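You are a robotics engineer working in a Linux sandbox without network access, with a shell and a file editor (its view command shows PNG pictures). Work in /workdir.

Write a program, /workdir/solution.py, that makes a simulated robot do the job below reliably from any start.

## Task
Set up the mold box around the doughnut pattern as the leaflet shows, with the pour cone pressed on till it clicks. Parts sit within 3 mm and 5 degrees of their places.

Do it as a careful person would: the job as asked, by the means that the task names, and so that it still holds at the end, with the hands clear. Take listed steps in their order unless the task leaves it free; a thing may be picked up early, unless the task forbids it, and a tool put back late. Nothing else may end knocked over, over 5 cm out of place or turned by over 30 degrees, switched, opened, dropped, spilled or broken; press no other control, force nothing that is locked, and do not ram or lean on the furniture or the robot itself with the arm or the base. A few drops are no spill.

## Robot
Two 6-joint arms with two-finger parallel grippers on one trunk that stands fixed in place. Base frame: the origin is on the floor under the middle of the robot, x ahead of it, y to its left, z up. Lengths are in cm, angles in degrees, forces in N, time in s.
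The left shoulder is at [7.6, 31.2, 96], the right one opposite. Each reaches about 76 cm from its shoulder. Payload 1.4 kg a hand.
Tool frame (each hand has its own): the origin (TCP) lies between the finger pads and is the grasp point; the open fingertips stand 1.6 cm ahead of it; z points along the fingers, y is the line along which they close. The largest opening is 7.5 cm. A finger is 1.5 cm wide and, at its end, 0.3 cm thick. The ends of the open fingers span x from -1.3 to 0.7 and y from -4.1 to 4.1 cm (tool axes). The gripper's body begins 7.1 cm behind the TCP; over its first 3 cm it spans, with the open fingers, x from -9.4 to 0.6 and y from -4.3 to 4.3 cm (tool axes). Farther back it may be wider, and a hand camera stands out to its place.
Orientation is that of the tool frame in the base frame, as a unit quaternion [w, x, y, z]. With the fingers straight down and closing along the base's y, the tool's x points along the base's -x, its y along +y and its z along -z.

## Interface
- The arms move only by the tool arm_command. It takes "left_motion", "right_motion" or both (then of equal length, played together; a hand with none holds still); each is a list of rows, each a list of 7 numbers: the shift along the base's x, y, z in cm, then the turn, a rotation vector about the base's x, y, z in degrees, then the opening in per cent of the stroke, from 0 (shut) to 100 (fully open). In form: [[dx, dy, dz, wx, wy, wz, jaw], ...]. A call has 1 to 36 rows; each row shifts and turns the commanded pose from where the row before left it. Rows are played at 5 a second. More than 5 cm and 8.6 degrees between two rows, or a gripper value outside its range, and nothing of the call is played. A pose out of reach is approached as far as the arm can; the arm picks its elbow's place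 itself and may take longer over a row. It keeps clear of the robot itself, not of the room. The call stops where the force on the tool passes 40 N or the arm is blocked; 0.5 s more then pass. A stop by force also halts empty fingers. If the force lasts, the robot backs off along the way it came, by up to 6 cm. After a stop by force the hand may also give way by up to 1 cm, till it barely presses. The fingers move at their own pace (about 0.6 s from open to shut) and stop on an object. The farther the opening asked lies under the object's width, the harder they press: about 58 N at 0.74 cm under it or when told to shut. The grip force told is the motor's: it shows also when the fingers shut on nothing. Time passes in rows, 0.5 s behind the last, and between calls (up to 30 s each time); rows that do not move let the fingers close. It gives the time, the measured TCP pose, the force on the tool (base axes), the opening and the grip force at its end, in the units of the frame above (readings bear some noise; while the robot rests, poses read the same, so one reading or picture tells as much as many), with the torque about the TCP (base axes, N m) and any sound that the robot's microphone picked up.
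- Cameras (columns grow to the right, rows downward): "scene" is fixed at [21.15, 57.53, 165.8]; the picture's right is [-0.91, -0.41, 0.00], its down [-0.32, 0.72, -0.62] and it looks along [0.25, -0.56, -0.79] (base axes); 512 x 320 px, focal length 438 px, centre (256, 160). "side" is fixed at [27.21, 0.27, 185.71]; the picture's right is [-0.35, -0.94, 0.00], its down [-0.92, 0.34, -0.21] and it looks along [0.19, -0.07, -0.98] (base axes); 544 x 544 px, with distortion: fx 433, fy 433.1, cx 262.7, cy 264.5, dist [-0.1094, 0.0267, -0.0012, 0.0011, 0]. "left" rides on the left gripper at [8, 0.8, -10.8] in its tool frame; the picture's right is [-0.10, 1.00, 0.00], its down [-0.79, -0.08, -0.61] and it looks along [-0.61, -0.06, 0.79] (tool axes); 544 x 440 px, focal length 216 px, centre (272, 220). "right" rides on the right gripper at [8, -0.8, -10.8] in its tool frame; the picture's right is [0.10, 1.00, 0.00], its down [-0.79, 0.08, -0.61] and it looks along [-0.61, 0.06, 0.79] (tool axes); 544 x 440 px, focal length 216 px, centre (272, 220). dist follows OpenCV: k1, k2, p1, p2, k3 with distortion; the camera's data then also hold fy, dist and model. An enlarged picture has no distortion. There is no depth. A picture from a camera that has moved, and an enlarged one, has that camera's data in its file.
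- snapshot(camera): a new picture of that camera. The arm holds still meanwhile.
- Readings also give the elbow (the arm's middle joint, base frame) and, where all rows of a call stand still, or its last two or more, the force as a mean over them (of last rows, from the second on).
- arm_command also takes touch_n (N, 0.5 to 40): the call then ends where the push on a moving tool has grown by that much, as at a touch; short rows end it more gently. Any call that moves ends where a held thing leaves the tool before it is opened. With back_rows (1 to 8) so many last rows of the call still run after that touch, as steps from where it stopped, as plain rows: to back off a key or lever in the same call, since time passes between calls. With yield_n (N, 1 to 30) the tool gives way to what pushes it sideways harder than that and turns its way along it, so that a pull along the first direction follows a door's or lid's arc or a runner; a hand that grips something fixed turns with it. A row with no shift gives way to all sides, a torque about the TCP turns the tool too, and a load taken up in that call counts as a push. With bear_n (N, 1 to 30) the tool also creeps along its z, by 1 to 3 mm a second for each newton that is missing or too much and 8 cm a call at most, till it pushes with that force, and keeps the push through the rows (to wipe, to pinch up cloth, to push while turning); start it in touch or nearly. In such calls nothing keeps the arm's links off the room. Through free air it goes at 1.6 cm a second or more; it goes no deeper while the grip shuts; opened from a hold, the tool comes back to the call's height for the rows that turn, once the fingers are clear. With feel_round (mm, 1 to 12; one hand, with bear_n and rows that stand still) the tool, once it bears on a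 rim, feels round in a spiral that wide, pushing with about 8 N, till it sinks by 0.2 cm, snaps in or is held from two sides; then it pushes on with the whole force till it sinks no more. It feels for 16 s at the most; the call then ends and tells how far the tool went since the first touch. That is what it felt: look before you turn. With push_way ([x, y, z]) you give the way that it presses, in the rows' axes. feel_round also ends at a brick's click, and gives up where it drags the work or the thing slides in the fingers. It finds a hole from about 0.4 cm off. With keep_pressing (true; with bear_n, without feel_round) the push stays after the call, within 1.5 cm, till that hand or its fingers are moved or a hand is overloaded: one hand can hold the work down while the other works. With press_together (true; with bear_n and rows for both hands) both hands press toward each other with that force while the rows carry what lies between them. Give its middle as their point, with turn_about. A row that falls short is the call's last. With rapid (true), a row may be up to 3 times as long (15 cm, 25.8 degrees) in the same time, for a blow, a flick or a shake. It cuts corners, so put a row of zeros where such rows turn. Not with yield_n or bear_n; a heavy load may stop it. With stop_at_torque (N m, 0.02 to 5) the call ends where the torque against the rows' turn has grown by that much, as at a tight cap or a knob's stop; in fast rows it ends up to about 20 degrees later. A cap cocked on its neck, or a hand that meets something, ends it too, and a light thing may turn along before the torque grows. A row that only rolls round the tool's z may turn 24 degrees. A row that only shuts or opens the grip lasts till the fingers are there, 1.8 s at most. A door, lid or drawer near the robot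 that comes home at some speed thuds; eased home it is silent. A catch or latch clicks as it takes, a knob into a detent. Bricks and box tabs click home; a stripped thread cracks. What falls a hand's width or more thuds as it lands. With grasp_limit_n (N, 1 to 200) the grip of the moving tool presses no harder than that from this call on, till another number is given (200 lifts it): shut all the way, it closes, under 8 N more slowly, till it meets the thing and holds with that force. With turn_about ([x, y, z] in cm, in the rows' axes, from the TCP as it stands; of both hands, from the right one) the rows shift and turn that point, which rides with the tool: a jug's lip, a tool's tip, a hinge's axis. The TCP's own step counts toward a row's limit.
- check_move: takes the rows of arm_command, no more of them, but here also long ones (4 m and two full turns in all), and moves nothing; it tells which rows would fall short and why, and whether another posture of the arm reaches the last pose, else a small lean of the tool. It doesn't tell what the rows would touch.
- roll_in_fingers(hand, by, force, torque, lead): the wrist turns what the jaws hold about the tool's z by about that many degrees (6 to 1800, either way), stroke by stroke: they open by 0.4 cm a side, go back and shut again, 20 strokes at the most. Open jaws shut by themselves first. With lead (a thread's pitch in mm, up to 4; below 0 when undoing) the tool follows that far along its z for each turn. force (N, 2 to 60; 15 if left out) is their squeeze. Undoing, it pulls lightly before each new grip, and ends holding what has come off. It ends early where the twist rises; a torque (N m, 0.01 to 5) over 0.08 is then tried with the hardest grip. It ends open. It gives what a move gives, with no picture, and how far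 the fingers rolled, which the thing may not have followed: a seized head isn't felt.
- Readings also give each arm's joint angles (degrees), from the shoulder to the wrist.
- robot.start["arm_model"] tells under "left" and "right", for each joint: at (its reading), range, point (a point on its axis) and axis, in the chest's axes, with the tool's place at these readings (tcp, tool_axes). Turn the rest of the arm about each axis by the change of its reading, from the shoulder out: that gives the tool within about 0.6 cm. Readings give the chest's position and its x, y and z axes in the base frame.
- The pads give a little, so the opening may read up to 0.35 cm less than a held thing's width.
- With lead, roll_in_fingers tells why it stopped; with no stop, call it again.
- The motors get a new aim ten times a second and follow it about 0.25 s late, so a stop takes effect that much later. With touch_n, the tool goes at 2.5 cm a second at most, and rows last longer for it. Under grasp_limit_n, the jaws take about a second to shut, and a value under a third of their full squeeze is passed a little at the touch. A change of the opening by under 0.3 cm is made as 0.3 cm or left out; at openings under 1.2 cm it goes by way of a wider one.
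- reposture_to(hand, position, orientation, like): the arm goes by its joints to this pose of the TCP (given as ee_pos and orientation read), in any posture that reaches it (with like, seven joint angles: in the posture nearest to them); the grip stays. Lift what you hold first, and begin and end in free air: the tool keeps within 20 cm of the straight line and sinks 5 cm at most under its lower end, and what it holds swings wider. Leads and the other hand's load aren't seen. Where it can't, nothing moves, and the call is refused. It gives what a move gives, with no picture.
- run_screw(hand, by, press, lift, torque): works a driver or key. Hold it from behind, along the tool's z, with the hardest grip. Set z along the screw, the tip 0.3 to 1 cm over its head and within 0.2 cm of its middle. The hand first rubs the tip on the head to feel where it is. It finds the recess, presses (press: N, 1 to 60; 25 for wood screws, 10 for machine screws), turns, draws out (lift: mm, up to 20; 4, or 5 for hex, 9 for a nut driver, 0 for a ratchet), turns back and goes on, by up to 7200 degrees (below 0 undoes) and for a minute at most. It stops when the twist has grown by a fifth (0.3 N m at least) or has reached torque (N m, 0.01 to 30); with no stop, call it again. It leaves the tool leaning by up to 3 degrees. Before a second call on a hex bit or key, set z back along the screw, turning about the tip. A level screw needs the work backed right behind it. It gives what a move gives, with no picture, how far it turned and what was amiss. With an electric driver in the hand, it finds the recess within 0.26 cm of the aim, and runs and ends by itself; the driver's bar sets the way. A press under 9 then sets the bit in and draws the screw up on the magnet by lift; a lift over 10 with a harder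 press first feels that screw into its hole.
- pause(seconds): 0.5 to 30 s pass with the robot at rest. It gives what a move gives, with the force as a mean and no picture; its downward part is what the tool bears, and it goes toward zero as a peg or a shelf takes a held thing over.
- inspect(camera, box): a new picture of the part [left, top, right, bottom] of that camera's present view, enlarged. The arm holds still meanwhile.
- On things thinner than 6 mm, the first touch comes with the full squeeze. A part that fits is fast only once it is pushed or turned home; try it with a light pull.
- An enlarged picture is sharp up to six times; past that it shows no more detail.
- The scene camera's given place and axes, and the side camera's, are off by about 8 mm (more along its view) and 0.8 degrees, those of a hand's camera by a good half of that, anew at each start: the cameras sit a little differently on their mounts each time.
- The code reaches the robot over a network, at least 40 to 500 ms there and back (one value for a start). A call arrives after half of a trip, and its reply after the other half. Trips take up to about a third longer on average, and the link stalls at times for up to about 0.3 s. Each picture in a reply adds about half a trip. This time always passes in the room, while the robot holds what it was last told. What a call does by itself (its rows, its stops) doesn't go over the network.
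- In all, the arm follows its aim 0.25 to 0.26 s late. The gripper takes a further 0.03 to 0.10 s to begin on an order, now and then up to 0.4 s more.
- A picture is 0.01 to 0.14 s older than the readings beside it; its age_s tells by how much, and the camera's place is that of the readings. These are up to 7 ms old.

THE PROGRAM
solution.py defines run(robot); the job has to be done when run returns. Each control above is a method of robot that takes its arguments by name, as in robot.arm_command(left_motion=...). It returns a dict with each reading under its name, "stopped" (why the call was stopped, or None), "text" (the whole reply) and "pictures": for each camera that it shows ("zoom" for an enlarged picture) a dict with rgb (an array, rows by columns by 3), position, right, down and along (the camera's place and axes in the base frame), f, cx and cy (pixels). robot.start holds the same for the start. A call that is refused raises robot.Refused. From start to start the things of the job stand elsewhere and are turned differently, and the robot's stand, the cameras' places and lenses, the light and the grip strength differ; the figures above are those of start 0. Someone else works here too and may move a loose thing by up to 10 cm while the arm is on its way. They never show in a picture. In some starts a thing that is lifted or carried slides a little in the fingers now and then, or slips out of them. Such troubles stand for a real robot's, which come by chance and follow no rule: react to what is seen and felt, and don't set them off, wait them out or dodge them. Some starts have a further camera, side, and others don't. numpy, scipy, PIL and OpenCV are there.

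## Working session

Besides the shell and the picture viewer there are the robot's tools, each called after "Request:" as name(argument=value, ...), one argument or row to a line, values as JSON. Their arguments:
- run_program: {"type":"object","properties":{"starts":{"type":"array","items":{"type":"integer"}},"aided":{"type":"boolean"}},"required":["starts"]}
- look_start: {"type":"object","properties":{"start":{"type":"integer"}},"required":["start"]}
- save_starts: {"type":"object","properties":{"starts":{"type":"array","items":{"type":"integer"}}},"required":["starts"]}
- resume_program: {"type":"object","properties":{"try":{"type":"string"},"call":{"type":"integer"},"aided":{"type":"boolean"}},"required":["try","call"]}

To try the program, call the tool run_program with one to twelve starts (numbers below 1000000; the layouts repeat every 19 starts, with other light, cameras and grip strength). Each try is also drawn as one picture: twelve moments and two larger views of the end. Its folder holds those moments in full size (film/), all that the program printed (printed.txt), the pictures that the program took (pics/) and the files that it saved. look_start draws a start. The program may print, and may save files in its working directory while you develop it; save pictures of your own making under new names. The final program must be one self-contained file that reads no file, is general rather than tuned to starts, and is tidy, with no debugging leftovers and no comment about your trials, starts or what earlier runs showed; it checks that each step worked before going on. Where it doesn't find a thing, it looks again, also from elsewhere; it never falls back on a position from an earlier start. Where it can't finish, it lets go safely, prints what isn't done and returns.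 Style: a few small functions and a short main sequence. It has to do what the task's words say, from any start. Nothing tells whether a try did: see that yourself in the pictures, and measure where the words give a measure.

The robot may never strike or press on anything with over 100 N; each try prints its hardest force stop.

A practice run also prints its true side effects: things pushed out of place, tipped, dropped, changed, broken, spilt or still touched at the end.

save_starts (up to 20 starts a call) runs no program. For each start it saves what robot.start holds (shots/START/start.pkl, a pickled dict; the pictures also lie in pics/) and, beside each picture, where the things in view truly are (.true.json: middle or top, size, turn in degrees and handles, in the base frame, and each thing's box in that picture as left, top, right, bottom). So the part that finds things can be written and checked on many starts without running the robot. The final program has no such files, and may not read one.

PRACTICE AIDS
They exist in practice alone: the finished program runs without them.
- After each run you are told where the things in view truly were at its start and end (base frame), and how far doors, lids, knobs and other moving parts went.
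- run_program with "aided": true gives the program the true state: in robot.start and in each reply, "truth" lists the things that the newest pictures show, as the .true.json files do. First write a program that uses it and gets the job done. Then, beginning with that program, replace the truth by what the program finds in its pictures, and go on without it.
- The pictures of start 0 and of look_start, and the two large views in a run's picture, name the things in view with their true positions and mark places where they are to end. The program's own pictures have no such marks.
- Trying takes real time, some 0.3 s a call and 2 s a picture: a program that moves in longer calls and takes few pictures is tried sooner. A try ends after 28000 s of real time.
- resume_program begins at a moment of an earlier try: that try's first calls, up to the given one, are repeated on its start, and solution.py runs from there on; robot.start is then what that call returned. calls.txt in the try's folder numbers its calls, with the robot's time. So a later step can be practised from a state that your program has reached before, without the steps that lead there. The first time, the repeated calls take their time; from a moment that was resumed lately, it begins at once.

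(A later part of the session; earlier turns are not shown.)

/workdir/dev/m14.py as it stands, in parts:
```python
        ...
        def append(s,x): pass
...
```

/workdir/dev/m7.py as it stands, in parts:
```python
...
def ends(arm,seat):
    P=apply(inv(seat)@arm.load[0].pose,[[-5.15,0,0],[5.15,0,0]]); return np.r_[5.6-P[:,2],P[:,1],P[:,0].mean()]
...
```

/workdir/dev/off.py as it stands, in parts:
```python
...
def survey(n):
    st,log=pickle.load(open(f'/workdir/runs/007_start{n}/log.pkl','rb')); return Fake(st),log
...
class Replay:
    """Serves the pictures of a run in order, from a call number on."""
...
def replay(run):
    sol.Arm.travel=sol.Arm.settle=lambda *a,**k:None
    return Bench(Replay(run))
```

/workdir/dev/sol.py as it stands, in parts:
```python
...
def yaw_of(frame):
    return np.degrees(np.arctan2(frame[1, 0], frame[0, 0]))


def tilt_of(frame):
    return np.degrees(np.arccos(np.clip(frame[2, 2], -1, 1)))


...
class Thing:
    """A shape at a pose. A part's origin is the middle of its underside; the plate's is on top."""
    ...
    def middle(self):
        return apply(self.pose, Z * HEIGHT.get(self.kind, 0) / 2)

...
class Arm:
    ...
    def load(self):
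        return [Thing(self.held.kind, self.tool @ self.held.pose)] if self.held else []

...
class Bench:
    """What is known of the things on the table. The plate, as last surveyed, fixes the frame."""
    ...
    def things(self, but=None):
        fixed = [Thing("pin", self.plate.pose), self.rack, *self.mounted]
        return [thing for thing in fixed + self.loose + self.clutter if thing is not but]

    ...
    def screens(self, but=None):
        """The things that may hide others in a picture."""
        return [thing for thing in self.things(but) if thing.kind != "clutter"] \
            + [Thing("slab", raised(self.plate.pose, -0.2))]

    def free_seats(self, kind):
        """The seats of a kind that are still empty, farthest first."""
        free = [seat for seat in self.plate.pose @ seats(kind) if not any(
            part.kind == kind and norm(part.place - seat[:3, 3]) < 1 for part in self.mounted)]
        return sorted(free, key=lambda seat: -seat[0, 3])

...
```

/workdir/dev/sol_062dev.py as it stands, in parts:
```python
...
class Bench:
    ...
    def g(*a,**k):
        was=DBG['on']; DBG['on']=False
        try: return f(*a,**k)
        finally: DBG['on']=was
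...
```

View /workdir/pics/ends.png

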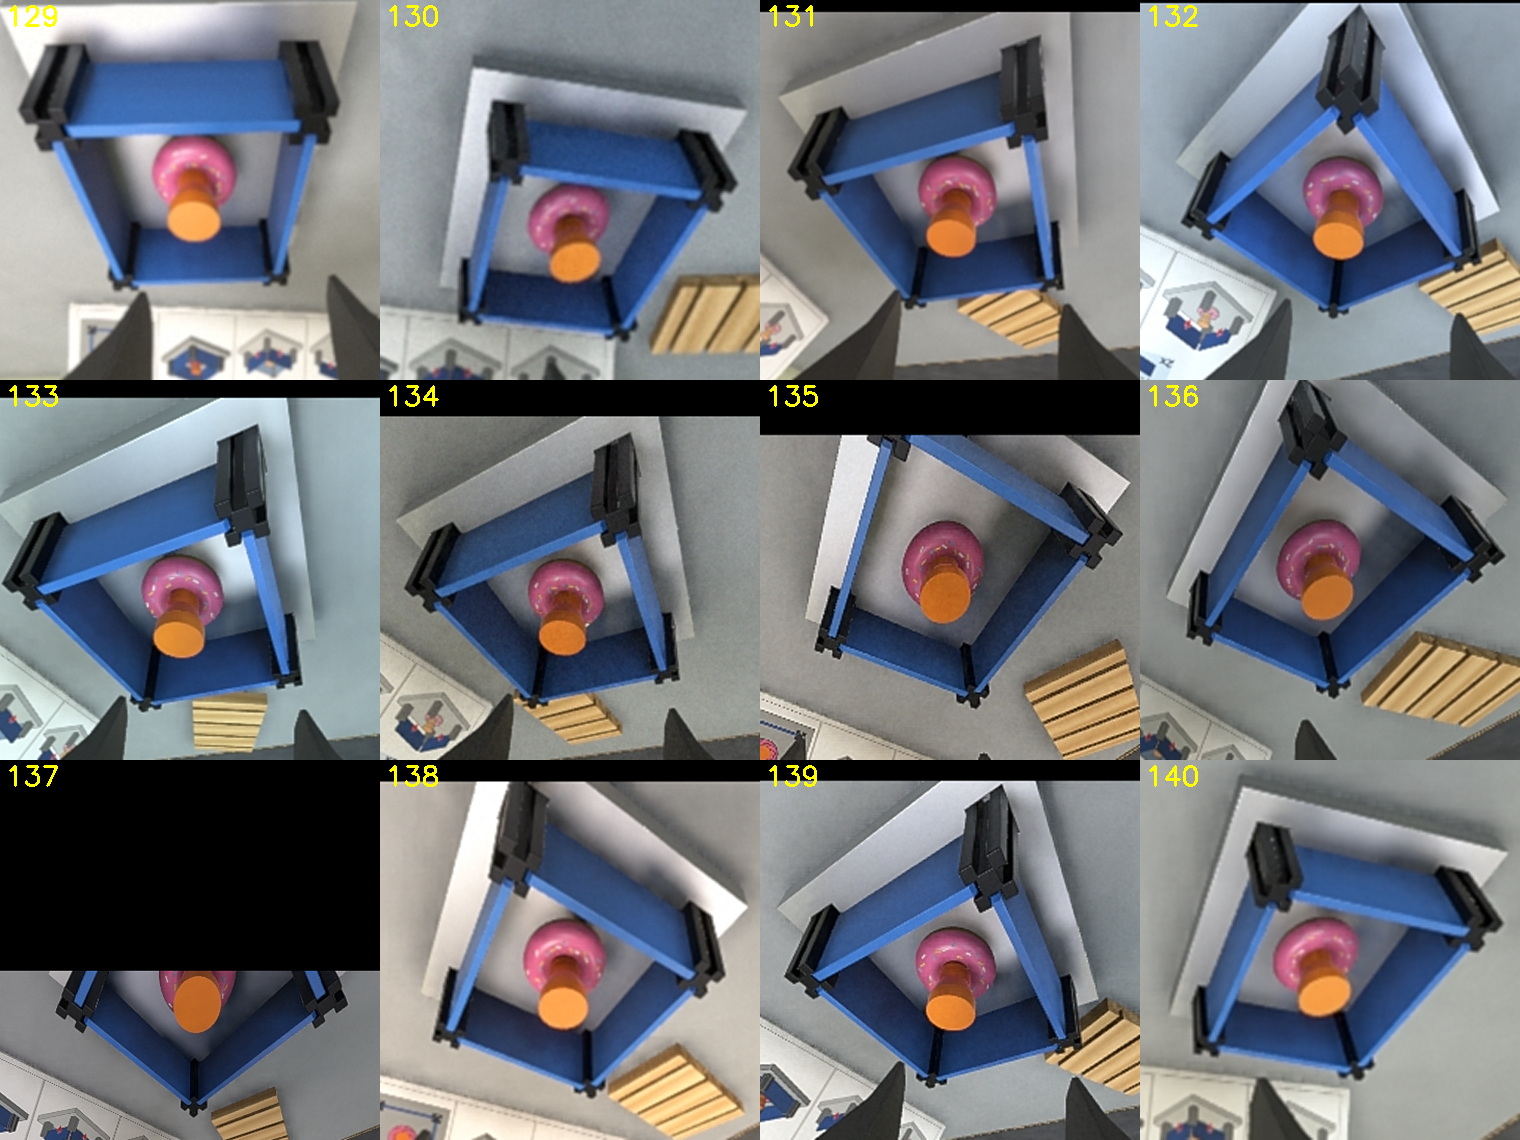

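```bash
cd /workdir/dev; cat t22.py; cat src/50_finding.py
```

```text
from off import *
import sys,re
from multiprocessing import Pool
_c=sol.confirm; LOG=[]
def confirm(g,*a):
    r=_c(g,*a); LOG.append((g.kind,r[0],r[1]))
    if os.environ.get('V'): print('   ',g.kind,g.middle.round(1),round(tilt_of(g.pose)),'%.2f'%r[0],r[1].middle.round(1),round(yaw_of(r[1].pose)))
    return r
sol.confirm=confirm
def go(run):
    t0=time.time(); LOG.clear(); b=replay(run); b.survey(); n=int(run.split('start')[1])%19
    P,L,rack,_=world(n); s=''; M=P@inv(b.plate.pose)
    for t in L:
        c=[x.moved(M) for x in b.loose if x.kind==t.kind]
        d=min((x.place[:2]-t.place[:2] for x in c),key=norm) if c else np.array([99,99])
        s+=' %s%.1f'%(t.kind[:2],norm(d))
    m=''
    for k in('panels','doughnut','cone','post'):
        T=[rack.place] if k=='panels' else [t.middle for t in L if t.kind==k]
        g=[(min(norm(x.moved(M).middle[:2]-t[:2]) for t in T),v) for kk,v,x in LOG if kk==k]
        m+=' %s %.2f/%.2f'%(k[:3],min(max([v for kk,v,x in LOG if kk==k and norm(x.moved(M).middle[:2]-t[:2])<1.5],default=0) for t in T),max([v for d,v in g if d>3],default=0))
    return f'{run} {len(b.loose)} {[len(a.sightings) for a in b.arms]}{s} |{m} %.0fs'%(time.time()-t0)
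if __name__=='__main__':
    for t in (Pool(2).imap if len(sys.argv)>2 else map)(go,sys.argv[1:]): print(t)
# ---------------------------------------------------------------- finding things

CELL = 0.25
GRID = np.stack(np.meshgrid(np.arange(22, 92, CELL), np.arange(-55, 55, CELL), indexing="ij"), -1)


def covered(picture, things):
    """A mask of the picture's margin and of the pixels that these things or the hand take up."""
    mask = np.pad(np.zeros(picture.size[::-1] - 2, np.float32), 1, constant_values=1)
    for thing in [*things, *picture.hand]:
        for solid in thing.shape:
            corners = np.clip(picture.project(apply(thing.pose, solid.corners)), -9e3, 9e3)
            cv2.fillConvexPoly(mask, cv2.convexHull(corners.astype(np.int32)), 1)
    return cv2.dilate(mask, np.ones((7, 7)))


def plan_view(picture, image, height):
    """An image of the picture laid onto the level at this height over the table."""
    level = np.dstack([GRID, np.full(GRID.shape[:2], TABLE + height)])
    return sample(image, picture.project(level))


def peaks(score, count, apart):
    """The highest cells of a plan view, as (score, x, y), at least so many cm apart."""
    score, found = score.copy(), []
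    for _ in range(count):
        cell = np.unravel_index(np.argmax(score), score.shape)
        found.append((score[cell], *GRID[cell]))
        score[norm(GRID - GRID[cell], axis=2) < apart] = -np.inf
    return found


def plate_guesses(picture):
    """Plate poses whose rim and sockets line up with the directions of the picture's edges."""
    view = cv2.GaussianBlur(plan_view(picture, picture.rgb, PLATE_TOP), (0, 0), 0.7)
    seen = plan_view(picture, covered(picture, []), PLATE_TOP) < 0.1
    slope = cv2.Sobel(view, -1, 0, 1) + 1j * cv2.Sobel(view, -1, 1, 0)
    field = (slope ** 2).sum(2) / ((np.abs(slope) ** 2).sum(2) + 0.06) * seen
    field = [cv2.GaussianBlur(np.float32(part), (0, 0), 1.5) for part in (field.real, field.imag)]
    sides = [(solid.corners[:, :2].mean(0), np.ptp(solid.corners[:, 0]) / 2)
             for solid in SHAPES["plate"]]
    rim = np.array([(complex(*middle) + normal * half * (1 + 1j * t), normal)
                    for middle, half in sides for normal in (1, 1j, -1, -1j)
                    for t in np.linspace(-0.9, 0.9, 30 if half > 2 else 5)])
    guesses = []
    for yaw, scale in itertools.product(range(-45, 45, 5), (0.92, 1, 1.08)):
        places, normals = (rim * np.exp(1j * np.radians(yaw))).T
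        cells = np.rint(np.c_[places.real, places.imag] * scale / CELL).astype(int) + 54
        kernel = np.zeros((109, 109), complex)
        np.add.at(kernel, tuple(cells.T), normals ** 2)
        score = cv2.filter2D(field[0], -1, kernel.real) + cv2.filter2D(field[1], -1, kernel.imag)
        value, x, y = peaks(score, 1, 0)[0]
        guesses.append((value, x, y, yaw, scale))
    poses = []
    for _, x, y, yaw, scale in sorted(guesses, reverse=True)[:5]:
        place = picture.eye + (np.array([x, y, TABLE + PLATE_TOP]) - picture.eye) / scale
        poses.append(pose(place, Z * yaw))
    return poses


def find_plate(picture, plate, parts):
    """The plate with these parts on it, wherever in the picture it is now, or None."""
    fits = []
    for guess in [plate.pose] + plate_guesses(picture):
        guess = guess @ pose(turn=Z * 90 * round((yaw_of(plate.pose) - yaw_of(guess)) / 90))
        fits.append(fit(picture, Thing("plate", guess), [1, 1, 1.5, 4, 4, 4], picture.hand,
                        riders=[part.moved(guess @ inv(plate.pose)) for part in parts]))
    best = max(fits, key=lambda found: found.count * found.support)
    return best if best.support > (0.7 if parts else 0.85) and best.count > 70 else None


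def table_grey(picture, plate):
    angles = np.radians(np.arange(0, 360, 3))
    ring = [(r * np.cos(a), r * np.sin(a), -PLATE_TOP) for r in (12.5, 15) for a in angles]
    pixels = picture.project(apply(plate.pose, ring))
    return np.median(sample(picture.data["rgb"], pixels[picture.contains(pixels)]), 0)


def agreement(pictures, measure, heights, known=()):
    """Plan view of how well all pictures, at all these heights, bear out a measure of colour."""
    total = 0
    for picture in pictures:
        seen = 1 - covered(picture, known)
        image = np.float32(np.dstack([measure(picture.rgb) * seen, seen]))
        total = total + sum(plan_view(picture, image, height) for height in heights)
    return total[..., 0] / (total[..., 1] + 0.3 * len(heights))


def blobs(pictures, colour, heights, size, known, count):
    """The places in plan where patches of a colour, of about this radius, stand out most."""
    score = agreement(pictures, lambda rgb: likeness(colour, rgb), heights, known)
    score = (cv2.GaussianBlur(score, (0, 0), size / CELL)
             - cv2.GaussianBlur(score, (0, 0), (2 * size + 1.5) / CELL))
    return [(x, y) for value, x, y in peaks(score, count, 2.5 * size + 1) if value > 0.04]


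def showing(pictures, thing, others):
    """The pictures that show most of a thing, the best first."""
    points = apply(thing.pose, surface(thing.shape, thing.radius / 6))

    def share(picture):
        seen = picture.contains(picture.project(points))
        for other in others + picture.hand:
            seen &= ~other.blocks(picture.eye, points)
        return seen.mean()

    rated = [(share(picture), norm(picture.eye - thing.place), picture) for picture in pictures]
    return [picture for seen, _, picture in sorted(rated, key=lambda r: r[1] / (r[0] + 0.01) ** 4)
            if seen > 0.4]


def slid(thing, seen):
    """The thing, shifted along the table and turned about the vertical to where it was seen."""
    step = change(pose(thing.middle), seen.pose @ inv(thing.pose) @ pose(thing.middle))
    return thing.moved(changed(pose(thing.middle), step * [1, 1, 0, 0, 0, 1]) @ pose(-thing.middle))


def confirm(guess, pictures, known, doubt=0.7, yaws=(0,)):
    """How well several pictures bear a guess out (0 to 1), and the thing as they show it."""
    fits, spread = [], [doubt, doubt, 0.2, 0.5, 0.5, 8]
    for picture in showing(pictures, guess, known)[:4]:
        span = np.clip(2.5 * doubt * picture.focal / norm(guess.place - picture.eye), 5, 48)
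        tries = [fit(picture, Thing(guess.kind, guess.pose @ pose(turn=Z * yaw), guess.shape),
                     spread, known + picture.hand, span, pose(guess.middle)) for yaw in yaws]
        fits.append(max(tries, key=lambda found: found.support))
    if len(fits) < 2:
        return 0, guess
    merits = [np.mean([other.support * ramp(norm(other.middle - found.middle), 2, 0.7)
                       for other in fits]) + 0.01 * found.support for found in fits]
    return max(merits), slid(guess, fits[np.argmax(merits)])


def colour_evidence(picture, kind, known):
    """An image that is positive where a new part of a kind shows, negative where none can be."""
    lit = ramp(picture.rgb[..., 0], 0.7, 0.95) if kind == "doughnut" else 1    # its shadow is pink
    match = np.maximum(likeness(kind, picture.rgb) * lit, 0.4 * covered(picture, known))
    match[covered(picture, [thing for thing in known if thing.kind == kind]) > 0] = 0.4
    return cv2.GaussianBlur(np.float32(match - 0.5), (0, 0), 1.2)


def coverage(picture, evidence, clouds):
    """For each cloud of points, roughly the sum of the evidence over the area that it covers."""
    pixels = picture.project(clouds)
    spread = pixels - pixels.mean(1, keepdims=True)
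    area = np.sqrt(np.abs(np.linalg.det(spread.transpose(0, 2, 1) @ spread)))
    return area * sample(evidence, pixels).mean(1)


def hunt(kind, place, pictures, known):
    """A part near a place that may lie any way: the pose that covers its colour in all pictures."""
    pictures = showing(pictures, Thing(kind, pose(place - Z * HEIGHT[kind] / 2)), [])[:10]
    images = [colour_evidence(picture, kind, known) * norm(picture.eye - place) ** 2
              for picture in pictures]
    points = surface(SHAPES[kind], HEIGHT[kind] / 5) - Z * HEIGHT[kind] / 2
    points = points[norm(points[:, :2], axis=1) > 1.6] if kind == "doughnut" else points
    random, count = np.random.default_rng(0), 1200
    places, turns = np.array([place]), np.eye(3)[None]
    for width in 1.6 * 0.76 ** np.arange(15):
        pick = np.arange(count) % len(places)
        steps = width * random.normal(size=(count, 6)) * random.uniform(size=(count, 1))
        places = places[pick] + 2 * steps[:, :3]
        turns = Rotation.from_rotvec(steps[:, 3:]).as_matrix() @ turns[pick]
        clouds = 0.92 * points @ turns.transpose(0, 2, 1)
        places[:, 2] = np.maximum(places[:, 2], TABLE - clouds[..., 2].min(1))
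        score = sum((coverage(picture, image, places[:, None] + clouds)
                     for picture, image in zip(pictures, images)), np.zeros(count))
        if kind == "doughnut":
            score[np.abs(turns[:, 2, 2]) < 0.7] = -np.inf        # it can't stand on its rim
        best = np.argsort(-score)[:30]
        places, turns = places[best], turns[best]
    turn = Rotation.from_matrix(turns[0]).as_rotvec(degrees=True)
    return Thing(kind, pose(places[0], turn) @ pose(-Z * HEIGHT[kind] / 2))


def polished(part, pictures, known):
    """The part, shifted and turned freely to fit its outline in one picture after the other."""
    spread = [0.3] * 3 + [4] * 3
    for picture in 2 * showing(pictures, part, known)[3::-1]:
        span = np.clip(picture.focal / norm(part.middle - picture.eye), 5, 24)
        seen = fit(picture, part, spread, known + picture.hand, span, pose(part.middle))
        part = seen if seen.support > 0.5 else part
    return part


def rested(part, level):
    """The part with its stablest face flat on a level over the table, if it nearly lies so."""
    faces = Solid(part.corners() - part.middle).planes
    faces = faces[faces[:, 2] < -0.95]
    if len(faces):
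        *normal, depth = faces[np.argmax(faces[:, 3])]
        height = TABLE + level - depth
        if abs(part.middle[2] - height) < 0.55:
            turn = Rotation.align_vectors([-Z], [normal])[0].as_rotvec(degrees=True)
            return part.moved(pose([*part.middle[:2], height], turn) @ pose(-part.middle))
    return part


def oriented(doughnut, pictures, known):
    """The doughnut, turned over if need be so that its own z points to the side with the icing."""
    angles = np.radians(np.arange(0, 360, 15))
    ring = apply(doughnut.pose, [(1.9 * np.cos(a), 1.9 * np.sin(a), 0.95) for a in angles])
    iced = np.median([likeness("icing", sample(picture.rgb, picture.project(ring + 0.8 * Z))).mean()
                      for picture in showing(pictures, doughnut, known)[:3]] or [0]) > 0.25
    flipped = Thing("doughnut", doughnut.pose @ pose(Z * HEIGHT["doughnut"], Y * 180))
    return doughnut if iced == (tilt_of(doughnut.pose) < 90) else flipped


def detect_clutter(pictures, known):
    """Low coloured things other than the known ones, as columns."""
    score = agreement(pictures, lambda rgb: ramp(np.ptp(rgb, axis=-1) / rgb.max(-1).clip(0.5),
                                                 0.15, 0.3), (1, 2.8))
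    places = GRID[::5, ::5][score[::5, ::5] > 0.85]
    for thing in known:
        places = places[thing.distance(np.c_[places, np.full(len(places), TABLE + 1)]) > 1.2]
    return [Thing("clutter", pose([x, y, TABLE])) for x, y in places
            if any(norm(thing.place[:2] - (x, y)) < 16 for thing in known)]
```

```bash
cd /workdir/dev; cat off.py; cd ../runs/070_start134; python3 - <<'E'
import glob,os
calls=[l.split() for l in open('calls.txt')]
fs=[f for f in sorted(glob.glob('pics/*.png'),key=lambda f:int(os.path.basename(f).split('_')[0])) if not os.path.basename(f).startswith('000')]
pc=[c for c in calls if c[-1] in('snapshot','inspect')]
print(len(fs),len(pc))
print(' '.join(f"{c[0]}@{float(c[1]):.0f}:{os.path.basename(f)[:-4].split('_')[0]}{os.path.basename(f).split('_')[1][0]}" for c,f in zip(pc,fs) if 240<float(c[1])<1500 or 1750<float(c[1])<2300))
E
```

```text
import pickle, numpy as np, cv2, json, glob, time
from sol import *
np.set_printoptions(precision=2,suppress=True,linewidth=200)
class Fake:
    def __init__(s,start): s.start=start; s.next=None
    def snapshot(s,camera): return {'pictures':{camera:s.next}}
def survey(n):
    st,log=pickle.load(open(f'/workdir/runs/007_start{n}/log.pkl','rb')); return Fake(st),log
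def truth(n):
    out={}
    for f in glob.glob(f'/workdir/shots/{n}/pics/*.true.json'):
        d=json.load(open(f)); d=d if isinstance(d,list) else d.get('things',d)
        for t in d: out[(t['name'],tuple(t.get('middle',t.get('top'))))]=t
    return list(out.values())
def draw(pic,things,others=(),scale=1,cols=((255,0,0),(0,255,0),(255,255,0),(0,255,255))):
    im=np.clip(pic.rgb*130,0,255).astype(np.uint8)
    im=cv2.resize(im,None,fx=scale,fy=scale,interpolation=cv2.INTER_CUBIC)
    for k,t in enumerate(things):
        P,N=outline(pic,t,others)
        for u in (pic.project(P)+.5)*scale-.5: cv2.circle(im,tuple(int(v) for v in np.round(u*16)),10,cols[k%len(cols)],-1,cv2.LINE_AA,4)
    return im
def sheet(ims,name,cols=4,size=None):
    if size: ims=[cv2.resize(i,size,interpolation=cv2.INTER_AREA) for i in ims]
    h=max(i.shape[0] for i in ims); w=max(i.shape[1] for i in ims)
    M=np.zeros((h*((len(ims)+cols-1)//cols),w*cols,3),np.uint8)
    for k,i in enumerate(ims): M[k//cols*h:k//cols*h+i.shape[0],k%cols*w:k%cols*w+i.shape[1]]=i
    cv2.imwrite('/workdir/pics/'+name+'.png',M[...,::-1])
def truth(n):
    out={}
    for f in glob.glob(f'/workdir/shots/{n}/pics/*.true.json'):
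        for t in json.load(open(f))['things']: out[(t['name'],tuple(t['centre']))]=t
    return list(out.values())
Fake.inspect=lambda s,camera,box:{'pictures':{'zoom':s.zoom}}
PLATES={0:(52.8,5.5),1:(47.8,.5),2:(47.8,-9.5),3:(47.8,.5),4:(47.8,-9.5),5:(47.8,.5),6:(57.8,.5),7:(47.8,5.5),8:(52.8,5.5),9:(47.8,5.5),10:(52.8,5.5),11:(47.8,10.5),12:(47.8,.5),13:(52.8,5.5),14:(52.8,5.5),15:(52.8,10.5),16:(47.8,.5),17:(52.8,5.5),18:(57.8,-9.5)}
def world(n):
    K={'doughnut pattern':'doughnut','pour cone':'cone','corner post':'post','mold panel':'panel'}
    L=[Thing(K[t['name']],pose(np.array(t['centre'])-Z*HEIGHT[K[t['name']]]/2,Z*t['yaw'])) for t in truth(n) if t['name'] in K]
    P=[t for t in L if t.kind=='panel']
    rack=Thing('rack',pose([*np.mean([p.place for p in P],0)[:2],74],Z*yaw_of(P[0].pose)))
    R=Fake(pickle.load(open(f'/workdir/shots/{n}/start.pkl','rb')))
    return pose([*PLATES[n],76.2]),L,rack,[Arm(R,s) for s in('left','right')]
import os, sol
class Replay:
    """Serves the pictures of a run in order, from a call number on."""
    def __init__(s,run,first=1):
        s.dir=f'/workdir/runs/{run}/pics/'; n=int(run.split('start')[1])%19
        s.start=pickle.load(open(f'/workdir/shots/{n}/start.pkl','rb'))
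        s.files=[f[:-5] for f in sorted(os.listdir(s.dir)) if f.endswith('.json') and 'true' not in f and int(f.split('_')[0])>=first]
    def serve(s,name):
        while not s.files[0].endswith(name): s.files.pop(0)
        f=s.files.pop(0); d=json.load(open(s.dir+f+'.json')); d['rgb']=cv2.imread(s.dir+f+'.png')[...,::-1].copy(); return {'pictures':{name:d}}
    def snapshot(s,camera): return s.serve(camera)
    def inspect(s,camera,box):
        if s.files[0].endswith('zoom'): s.last=s.serve('zoom')
        else: print('   (zoom reused)')
        return s.last
def replay(run):
    sol.Arm.travel=sol.Arm.settle=lambda *a,**k:None
    return Bench(Replay(run))
249 249
86@250:113r 89@287:117r 90@287:118z 92@291:120r 93@292:121z 101@311:130r 104@316:134r 105@316:135z 114@337:145r 115@337:146z 118@348:149r 119@348:150z 121@352:153r 122@352:154z 138@395:172l 144@413:179l 149@428:184l 154@442:190l 160@460:197l 165@474:202l 170@489:208l 174@500:212l 180@521:219r 184@532:223r 190@550:230r 196@568:236r 202@585:243r 208@603:249r 214@621:256r 220@639:263r 224@682:268r 225@682:269z 227@686:271r 228@686:272z 244@733:289l 248@744:293l 253@758:299l 259@777:305l 265@794:311l 269@804:316l 275@822:322l 281@840:329l 289@868:337r 295@886:344r 301@904:350r 307@922:356r 313@940:363r 318@954:368r 323@968:373r 329@986:380r 337@1045:389l 342@1059:394l 346@1070:398l 350@1081:402l 356@1098:409l 362@1116:415l 367@1131:420l 372@1146:425l 380@1174:434r 386@1192:440r 391@1207:445r 396@1221:451r 400@1232:455r 406@1249:461r 411@1264:466r 417@1282:472r 425@1340:481l 431@1357:487l 435@1368:491l 441@1386:497l 445@1397:502l 451@1414:508l 455@1426:512l 461@1444:518l 468@1469:526r 474@1486:532r 478@1497:536r 571@1754:632r 572@1754:633z 580@1775:641r 585@1787:646r 586@1788:647z 599@1825:661l 605@1843:667l 610@1857:672l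 615@1872:677l 621@1889:683l 625@1900:688l 629@1911:692l 635@1929:698l 641@1951:704r 646@1964:709r 650@1975:713r 655@1990:718r 661@2007:725r 667@2025:731r 671@2036:735r 677@2054:741r 680@2092:744r 681@2092:745z 683@2096:747r 684@2097:748z 692@2116:757r 695@2121:760r 696@2121:761z 704@2142:769r 705@2143:770z 708@2155:773r 709@2155:774z 711@2159:776r 712@2160:777z 720@2183:785r 725@2196:790r 726@2196:791z 736@2223:802r 737@2224:803z 740@2233:806r 741@2233:807z 744@2241:810r 745@2242:811z 753@2261:819r 756@2267:822r 757@2267:823z 766@2291:832r 767@2291:833z
```

```bash
cd /workdir/dev; cat > t61.py <<'E'
from off import *
import sys
_c=sol.confirm
def confirm(g,*a):
    r=_c(g,*a)
    if g.kind==KIND: print('   ',g.kind,g.middle.round(1),round(tilt_of(g.pose)),'%.2f'%r[0],r[1].middle.round(1),round(yaw_of(r[1].pose)))
    return r
_fp=sol.Bench.find_parts
def fp(b,pictures,kind):
    global PICS; PICS=pictures; _fp(b,pictures,kind)
sol.Bench.find_parts=fp
KIND='none'; sol.confirm=confirm
b=replay('070_start134'); b.survey(); R=b.arms[0].robot
b.mounted=[Thing('doughnut',b.free_seats('doughnut')[0])]
KIND='cone'; ims=[]
for first in (172,289,389,481):
    R.files=Replay('070_start134',first).files; print('survey',first); b.survey()
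    print(' ->',[(t.kind,t.middle.round(1),round(tilt_of(t.pose))) for t in b.loose if t.kind!='panel'])
    pickle.dump(([(p.data,p.camera,b.arms[0].grey,p.hand) for p in PICS],b.things(),b.screens()),open(f'/tmp/s{first}.pkl','wb'))
E
OMP_NUM_THREADS=1 python3 t61.py
```

```text
survey 172Traceback (most recent call last):
  File "/workdir/dev/t61.py", line 17, in <module>
    R.files=Replay('070_start134',first).files; print('survey',first); b.survey()
                                                                       ~~~~~~~~^^
  File "/workdir/dev/sol.py", line 1185, in survey
    raise Trouble("the base plate was not found")
sol.Trouble: the base plate was not found
```

```bash
cd /workdir/dev; sed -i "s/for f in sorted(os.listdir(s.dir)) if/for f in sorted(os.listdir(s.dir),key=lambda f:int(f.split('_')[0])) if/" off.py; OMP_NUM_THREADS=1 python3 t61.py
```

```text
survey 172
    cone [ 36.8 -32.5  75.8] 0 0.47 [ 36.9 -32.5  75.8] 0
    cone [ 40.5 -48.2  75.8] 0 0.56 [ 40.8 -48.1  75.8] 0
    cone [ 47.5 -40.   75.8] 0 0.44 [ 47.4 -39.8  75.8] 0
    cone [ 48.5 -47.8  75.8] 0 0.46 [ 48.7 -47.7  75.8] 0
    cone [ 39.8 -41.   75.8] 0 0.41 [ 39.8 -41.2  75.8] 0
    cone [ 48.4 -40.2  75.4] 79 0.61 [ 48.5 -40.4  75.4] -67
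    cone [ 37.3 -32.3  75.6] 90 0.29 [ 37.3 -32.3  75.6] -74
    cone [39.5 53.7 76.2] 97 0.32 [39.4 53.8 76.2] -84
    cone [ 48.4 -40.5  75.4] 79 0.68 [ 48.5 -40.3  75.4] 108
    cone [ 37.3 -32.6  75.4] 79 0.99 [ 37.  -32.5  75.4] -25
    cone [ 40.5 -48.6  75.4] 79 0.54 [ 40.4 -48.7  75.4] -115
    cone [ 48.4 -40.3  75.4] 79 0.68 [ 48.5 -40.4  75.4] 113
    cone [46.2 54.8 75.4] 79 0.45 [46.2 55.4 75.4] -99
    cone [47.9  1.1 76. ] 140 0.00 [47.9  1.1 76. ] 125
    cone [ 48.5 -40.4  75.4] 79 0.65 [ 48.5 -40.3  75.4] -72
    cone [ 37.3 -32.3  75.6] 90 0.29 [ 37.3 -32.3  75.6] -74
    cone [39.5 53.7 76.2] 97 0.32 [39.4 53.8 76.2] -84
    cone [ 48.6 -40.5  75.4] 79 0.70 [ 48.3 -40.1  75.4] 108
    cone [ 37.1 -32.8  75.4] 79 0.99 [ 37.  -32.5  75.4] -26
    cone [ 40.6 -48.5  75.4] 79 0.63 [ 40.4 -48.6  75.4] -115
    cone [ 48.5 -40.5  75.4] 79 0.65 [ 48.5 -40.3  75.4] 112
    cone [46.2 54.8 75.4] 79 0.45 [46.2 55.4 75.4] -99
    cone [47.9  1.1 76. ] 140 0.00 [47.9  1.1 76. ] 125
    cone [48.7  0.8 79.8] 0 0.03 [48.7  0.8 79.8] 3
 -> [('post', array([ 57. , -10.7,  77.5]), 0), ('post', array([ 36.6, -28.6,  77.5]), 0), ('post', array([ 51.2, -32.8,  77.5]), 0), ('post', array([47. , 14.2, 77.5]), 0), ('cone', array([ 37. , -32.5,  75.4]), 79)]
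survey 289
    cone [ 37.2 -32.5  75.8] 0 0.38 [ 37.2 -32.5  75.8] 0
    cone [ 40.2 -47.   75.8] 0 0.37 [ 40.3 -47.1  75.8] 0
    cone [ 48.  -40.2  75.8] 0 0.46 [ 47.9 -40.4  75.8] 0
    cone [ 48.8 -48.   75.8] 0 0.39 [ 49.1 -47.8  75.8] 0
    cone [ 40.2 -40.8  75.8] 0 0.43 [ 40.3 -41.   75.8] 0
    cone [ 37.7 -32.6  75.8] 37 0.47 [ 37.5 -32.4  75.8] -49
    cone [ 48.5 -40.5  75.4] 79 0.69 [ 48.3 -40.5  75.4] -59
    cone [ 40.2 -48.5  75.4] 79 0.63 [ 40.  -48.4  75.4] -32
    cone [ 37.8 -32.5  75.8] 36 0.45 [ 37.6 -32.5  75.8] -48
    cone [ 37.8 -32.5  75.8] 36 0.43 [ 38.  -32.7  75.8] -50
    cone [ 40.1 -40.2  76.6] 155 0.45 [ 40.  -40.4  76.6] 53
    cone [ 48.5 -40.5  75.4] 79 0.67 [ 48.3 -40.5  75.4] 106
    cone [ 39.9 -41.1  75.4] 79 0.59 [ 40.2 -40.9  75.4] 20
    cone [48.4  1.4 75.9] 30 0.00 [48.4  1.4 75.9] 102
    cone [ 37.7 -32.4  75.8] 35 0.47 [ 37.4 -32.3  75.8] -50
    cone [ 48.4 -40.7  75.4] 79 0.68 [ 48.3 -40.5  75.4] -60
    cone [ 40.2 -48.5  75.4] 79 0.59 [ 40.  -48.4  75.4] -32
    cone [ 37.6 -32.5  75.9] 35 0.45 [ 37.4 -33.   75.9] -51
    cone [ 37.9 -32.6  76. ] 36 0.46 [ 37.3 -33.   76. ] -51
    cone [ 40.  -40.3  76.8] 155 0.52 [ 40.  -40.4  76.8] 53
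    cone [ 48.4 -40.7  75.4] 79 0.72 [ 48.7 -40.3  75.4] 105
    cone [ 39.6 -41.1  75.4] 79 0.58 [ 39.9 -41.1  75.4] 22
    cone [48.4  1.4 75.9] 30 0.00 [48.4  1.4 75.9] 102
    cone [48.8  0.8 79.8] 0 0.04 [48.8  0.8 79.8] 3
 -> [('post', array([ 50.9, -32.8,  77.5]), 0), ('post', array([ 57.1, -10.7,  77.5]), 0), ('post', array([47.2, 14.2, 77.5]), 0), ('post', array([ 36.2, -28.5,  77.5]), 0)]
survey 389
    cone [ 36.8 -32.5  75.8] 0 0.45 [ 36.4 -32.3  75.8] 0
    cone [ 40.2 -48.2  75.8] 0 0.50 [ 40.5 -47.9  75.8] 0
    cone [ 48.5 -47.5  75.8] 0 0.39 [ 48.5 -47.1  75.8] 0
    cone [ 47.5 -40.   75.8] 0 0.52 [ 47.4 -39.9  75.8] 0
    cone [ 39.8 -40.5  75.8] 0 0.47 [ 40.1 -40.5  75.8] 0
    cone [ 37.1 -33.1  75.4] 79 0.96 [ 37.2 -32.9  75.4] -58
    cone [ 48.5 -40.5  75.4] 79 0.71 [ 48.6 -40.7  75.4] 113
    cone [39.7 54.4 75.6] 90 0.28 [39.5 54.5 75.6] 80
    cone [ 40.1 -41.2  75.4] 79 0.69 [ 40.  -40.9  75.4] -112
    cone [ 40.5 -48.8  75.4] 79 0.66 [ 40.5 -48.8  75.4] 97
    cone [ 49.1 -48.5  75.4] 79 0.64 [ 48.7 -48.2  75.4] -70
    cone [ 40.1 -41.2  75.4] 79 0.72 [ 40.  -41.5  75.4] -111
    cone [46.3 54.9 75.6] 90 0.41 [46.5 54.6 75.6] -104
    cone [47.9  1.  76. ] 140 0.00 [47.9  1.  76. ] 127
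    cone [ 37.3 -33.2  75.4] 79 0.66 [ 37.2 -32.9  75.4] -59
    cone [ 48.4 -40.8  75.4] 79 0.67 [ 48.6 -40.7  75.4] 113
    cone [39.7 54.4 75.6] 90 0.28 [39.5 54.5 75.6] 80
    cone [ 40.3 -41.3  75.4] 79 0.62 [ 40.2 -40.9  75.4] -108
    cone [ 40.5 -48.8  75.4] 79 0.65 [ 40.6 -48.8  75.4] 99
    cone [ 49.  -48.5  75.4] 79 0.64 [ 48.8 -48.5  75.4] -73
    cone [ 40.1 -41.4  75.4] 79 0.70 [ 40.  -40.9  75.4] -113
    cone [46.5 54.7 75.6] 90 0.58 [46.6 54.6 75.6] -105
    cone [47.9  1.  76. ] 140 0.00 [47.9  1.  76. ] 127
    cone [48.8  0.8 79.8] 0 0.02 [48.8  0.8 79.8] 3
 -> [('post', array([ 51.6, -33. ,  77.5]), 0), ('post', array([ 57.2, -10.9,  77.5]), 0), ('post', array([47. , 14.1, 77.5]), 0), ('post', array([ 36.6, -28. ,  77.5]), 0), ('cone', array([ 37.2, -32.9,  75.4]), 79)]
survey 481
    cone [ 37.  -32.5  75.8] 0 0.55 [ 37.  -32.1  75.8] 0
    cone [ 40.2 -48.   75.8] 0 0.57 [ 40.4 -47.9  75.8] 0
    cone [ 48.8 -47.5  75.8] 0 0.51 [ 48.7 -47.4  75.8] 0
    cone [ 47.5 -40.   75.8] 0 0.50 [ 47.  -40.   75.8] 0
    cone [46.2 54.5 75.8] 0 0.34 [46.3 53.8 75.8] 0
    cone [ 48.3 -40.1  75.4] 79 0.63 [ 48.4 -40.3  75.4] -70
    cone [ 37.8 -32.6  75.4] 79 0.36 [ 37.2 -32.7  75.4] -17
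    cone [39.3 53.7 76.1] 92 0.40 [38.9 53.9 76.1] 89
    cone [ 48.3 -40.5  75.4] 79 0.68 [ 48.2 -40.1  75.4] 107
    cone [ 37.3 -32.9  75.4] 79 0.63 [ 37.1 -32.8  75.4] -32
    cone [ 40.5 -48.6  75.4] 79 0.63 [ 40.6 -48.5  75.4] -76
    cone [42.3 54.5 75.6] 90 0.39 [42.3 54.6 75.6] 81
    cone [ 48.3 -40.6  75.4] 79 0.66 [ 48.  -40.5  75.4] -65
    cone [48.3  1.4 75.9] 35 0.00 [48.3  1.4 75.9] 149
    cone [ 48.3 -40.2  75.4] 79 0.66 [ 48.4 -40.3  75.4] -69
    cone [ 37.6 -32.7  75.4] 79 0.49 [ 37.2 -32.9  75.4] -18
    cone [39.3 53.7 76.2] 92 0.42 [38.9 53.9 76.2] 89
    cone [ 48.5 -40.4  75.4] 79 0.68 [ 48.5 -40.4  75.4] 112
    cone [ 37.1 -33.1  75.4] 79 0.95 [ 37.1 -32.8  75.4] -31
    cone [ 40.2 -48.8  75.4] 79 0.63 [ 40.3 -48.9  75.4] -75
    cone [42.3 54.5 75.6] 90 0.39 [42.3 54.6 75.6] 81
    cone [ 48.3 -40.7  75.4] 79 0.69 [ 48.  -40.5  75.4] -66
    cone [48.3  1.4 75.9] 35 0.00 [48.3  1.4 75.9] 149
    cone [48.7  0.9 79.8] 0 0.03 [48.7  0.8 79.8] 3
 -> [('post', array([ 51.2, -32.8,  77.5]), 0), ('post', array([ 56.9, -10.8,  77.5]), 0), ('post', array([ 36.5, -28.6,  77.5]), 0), ('post', array([47. , 14.1, 77.5]), 0), ('cone', array([ 37.1, -32.8,  75.4]), 79)]
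```

```bash
cd /workdir; python3 - <<'E'
import glob,os,json,cv2,numpy as np
fs=sorted(glob.glob('runs/070_start134/pics/*_right.png'),key=lambda f:int(os.path.basename(f).split('_')[0]))
tiles=[]
for f in fs:
    n=int(os.path.basename(f).split('_')[0])
    if n not in (130,134,145,149,153,256,268,271,368,466,526,532) and not 536<n<600: continue
    d=json.load(open(f[:-4]+'.json')); im=cv2.imread(f)
    gx,gy=np.meshgrid(np.arange(-22,-54,-.1),np.arange(52,26,-.1))
    v=np.dstack([gy,gx,np.full(gx.shape,77.2)])-d['position']; x,y,z=(v@np.array(d[k]) for k in('right','down','along'))
    z=np.maximum(z,.01); t=cv2.remap(im,np.float32(272+216*x/z),np.float32(220+216*y/z),1)
    cv2.putText(t,str(n),(5,22),0,.7,(0,255,255),2); tiles.append(t)
tiles=tiles[:15]; tiles+=[0*tiles[0]]*(-len(tiles)%5)
cv2.imwrite('pics/ends.png',np.vstack([np.hstack(tiles[i:i+5]) for i in range(0,len(tiles),5)]))
E
```

```text
(no output)
```

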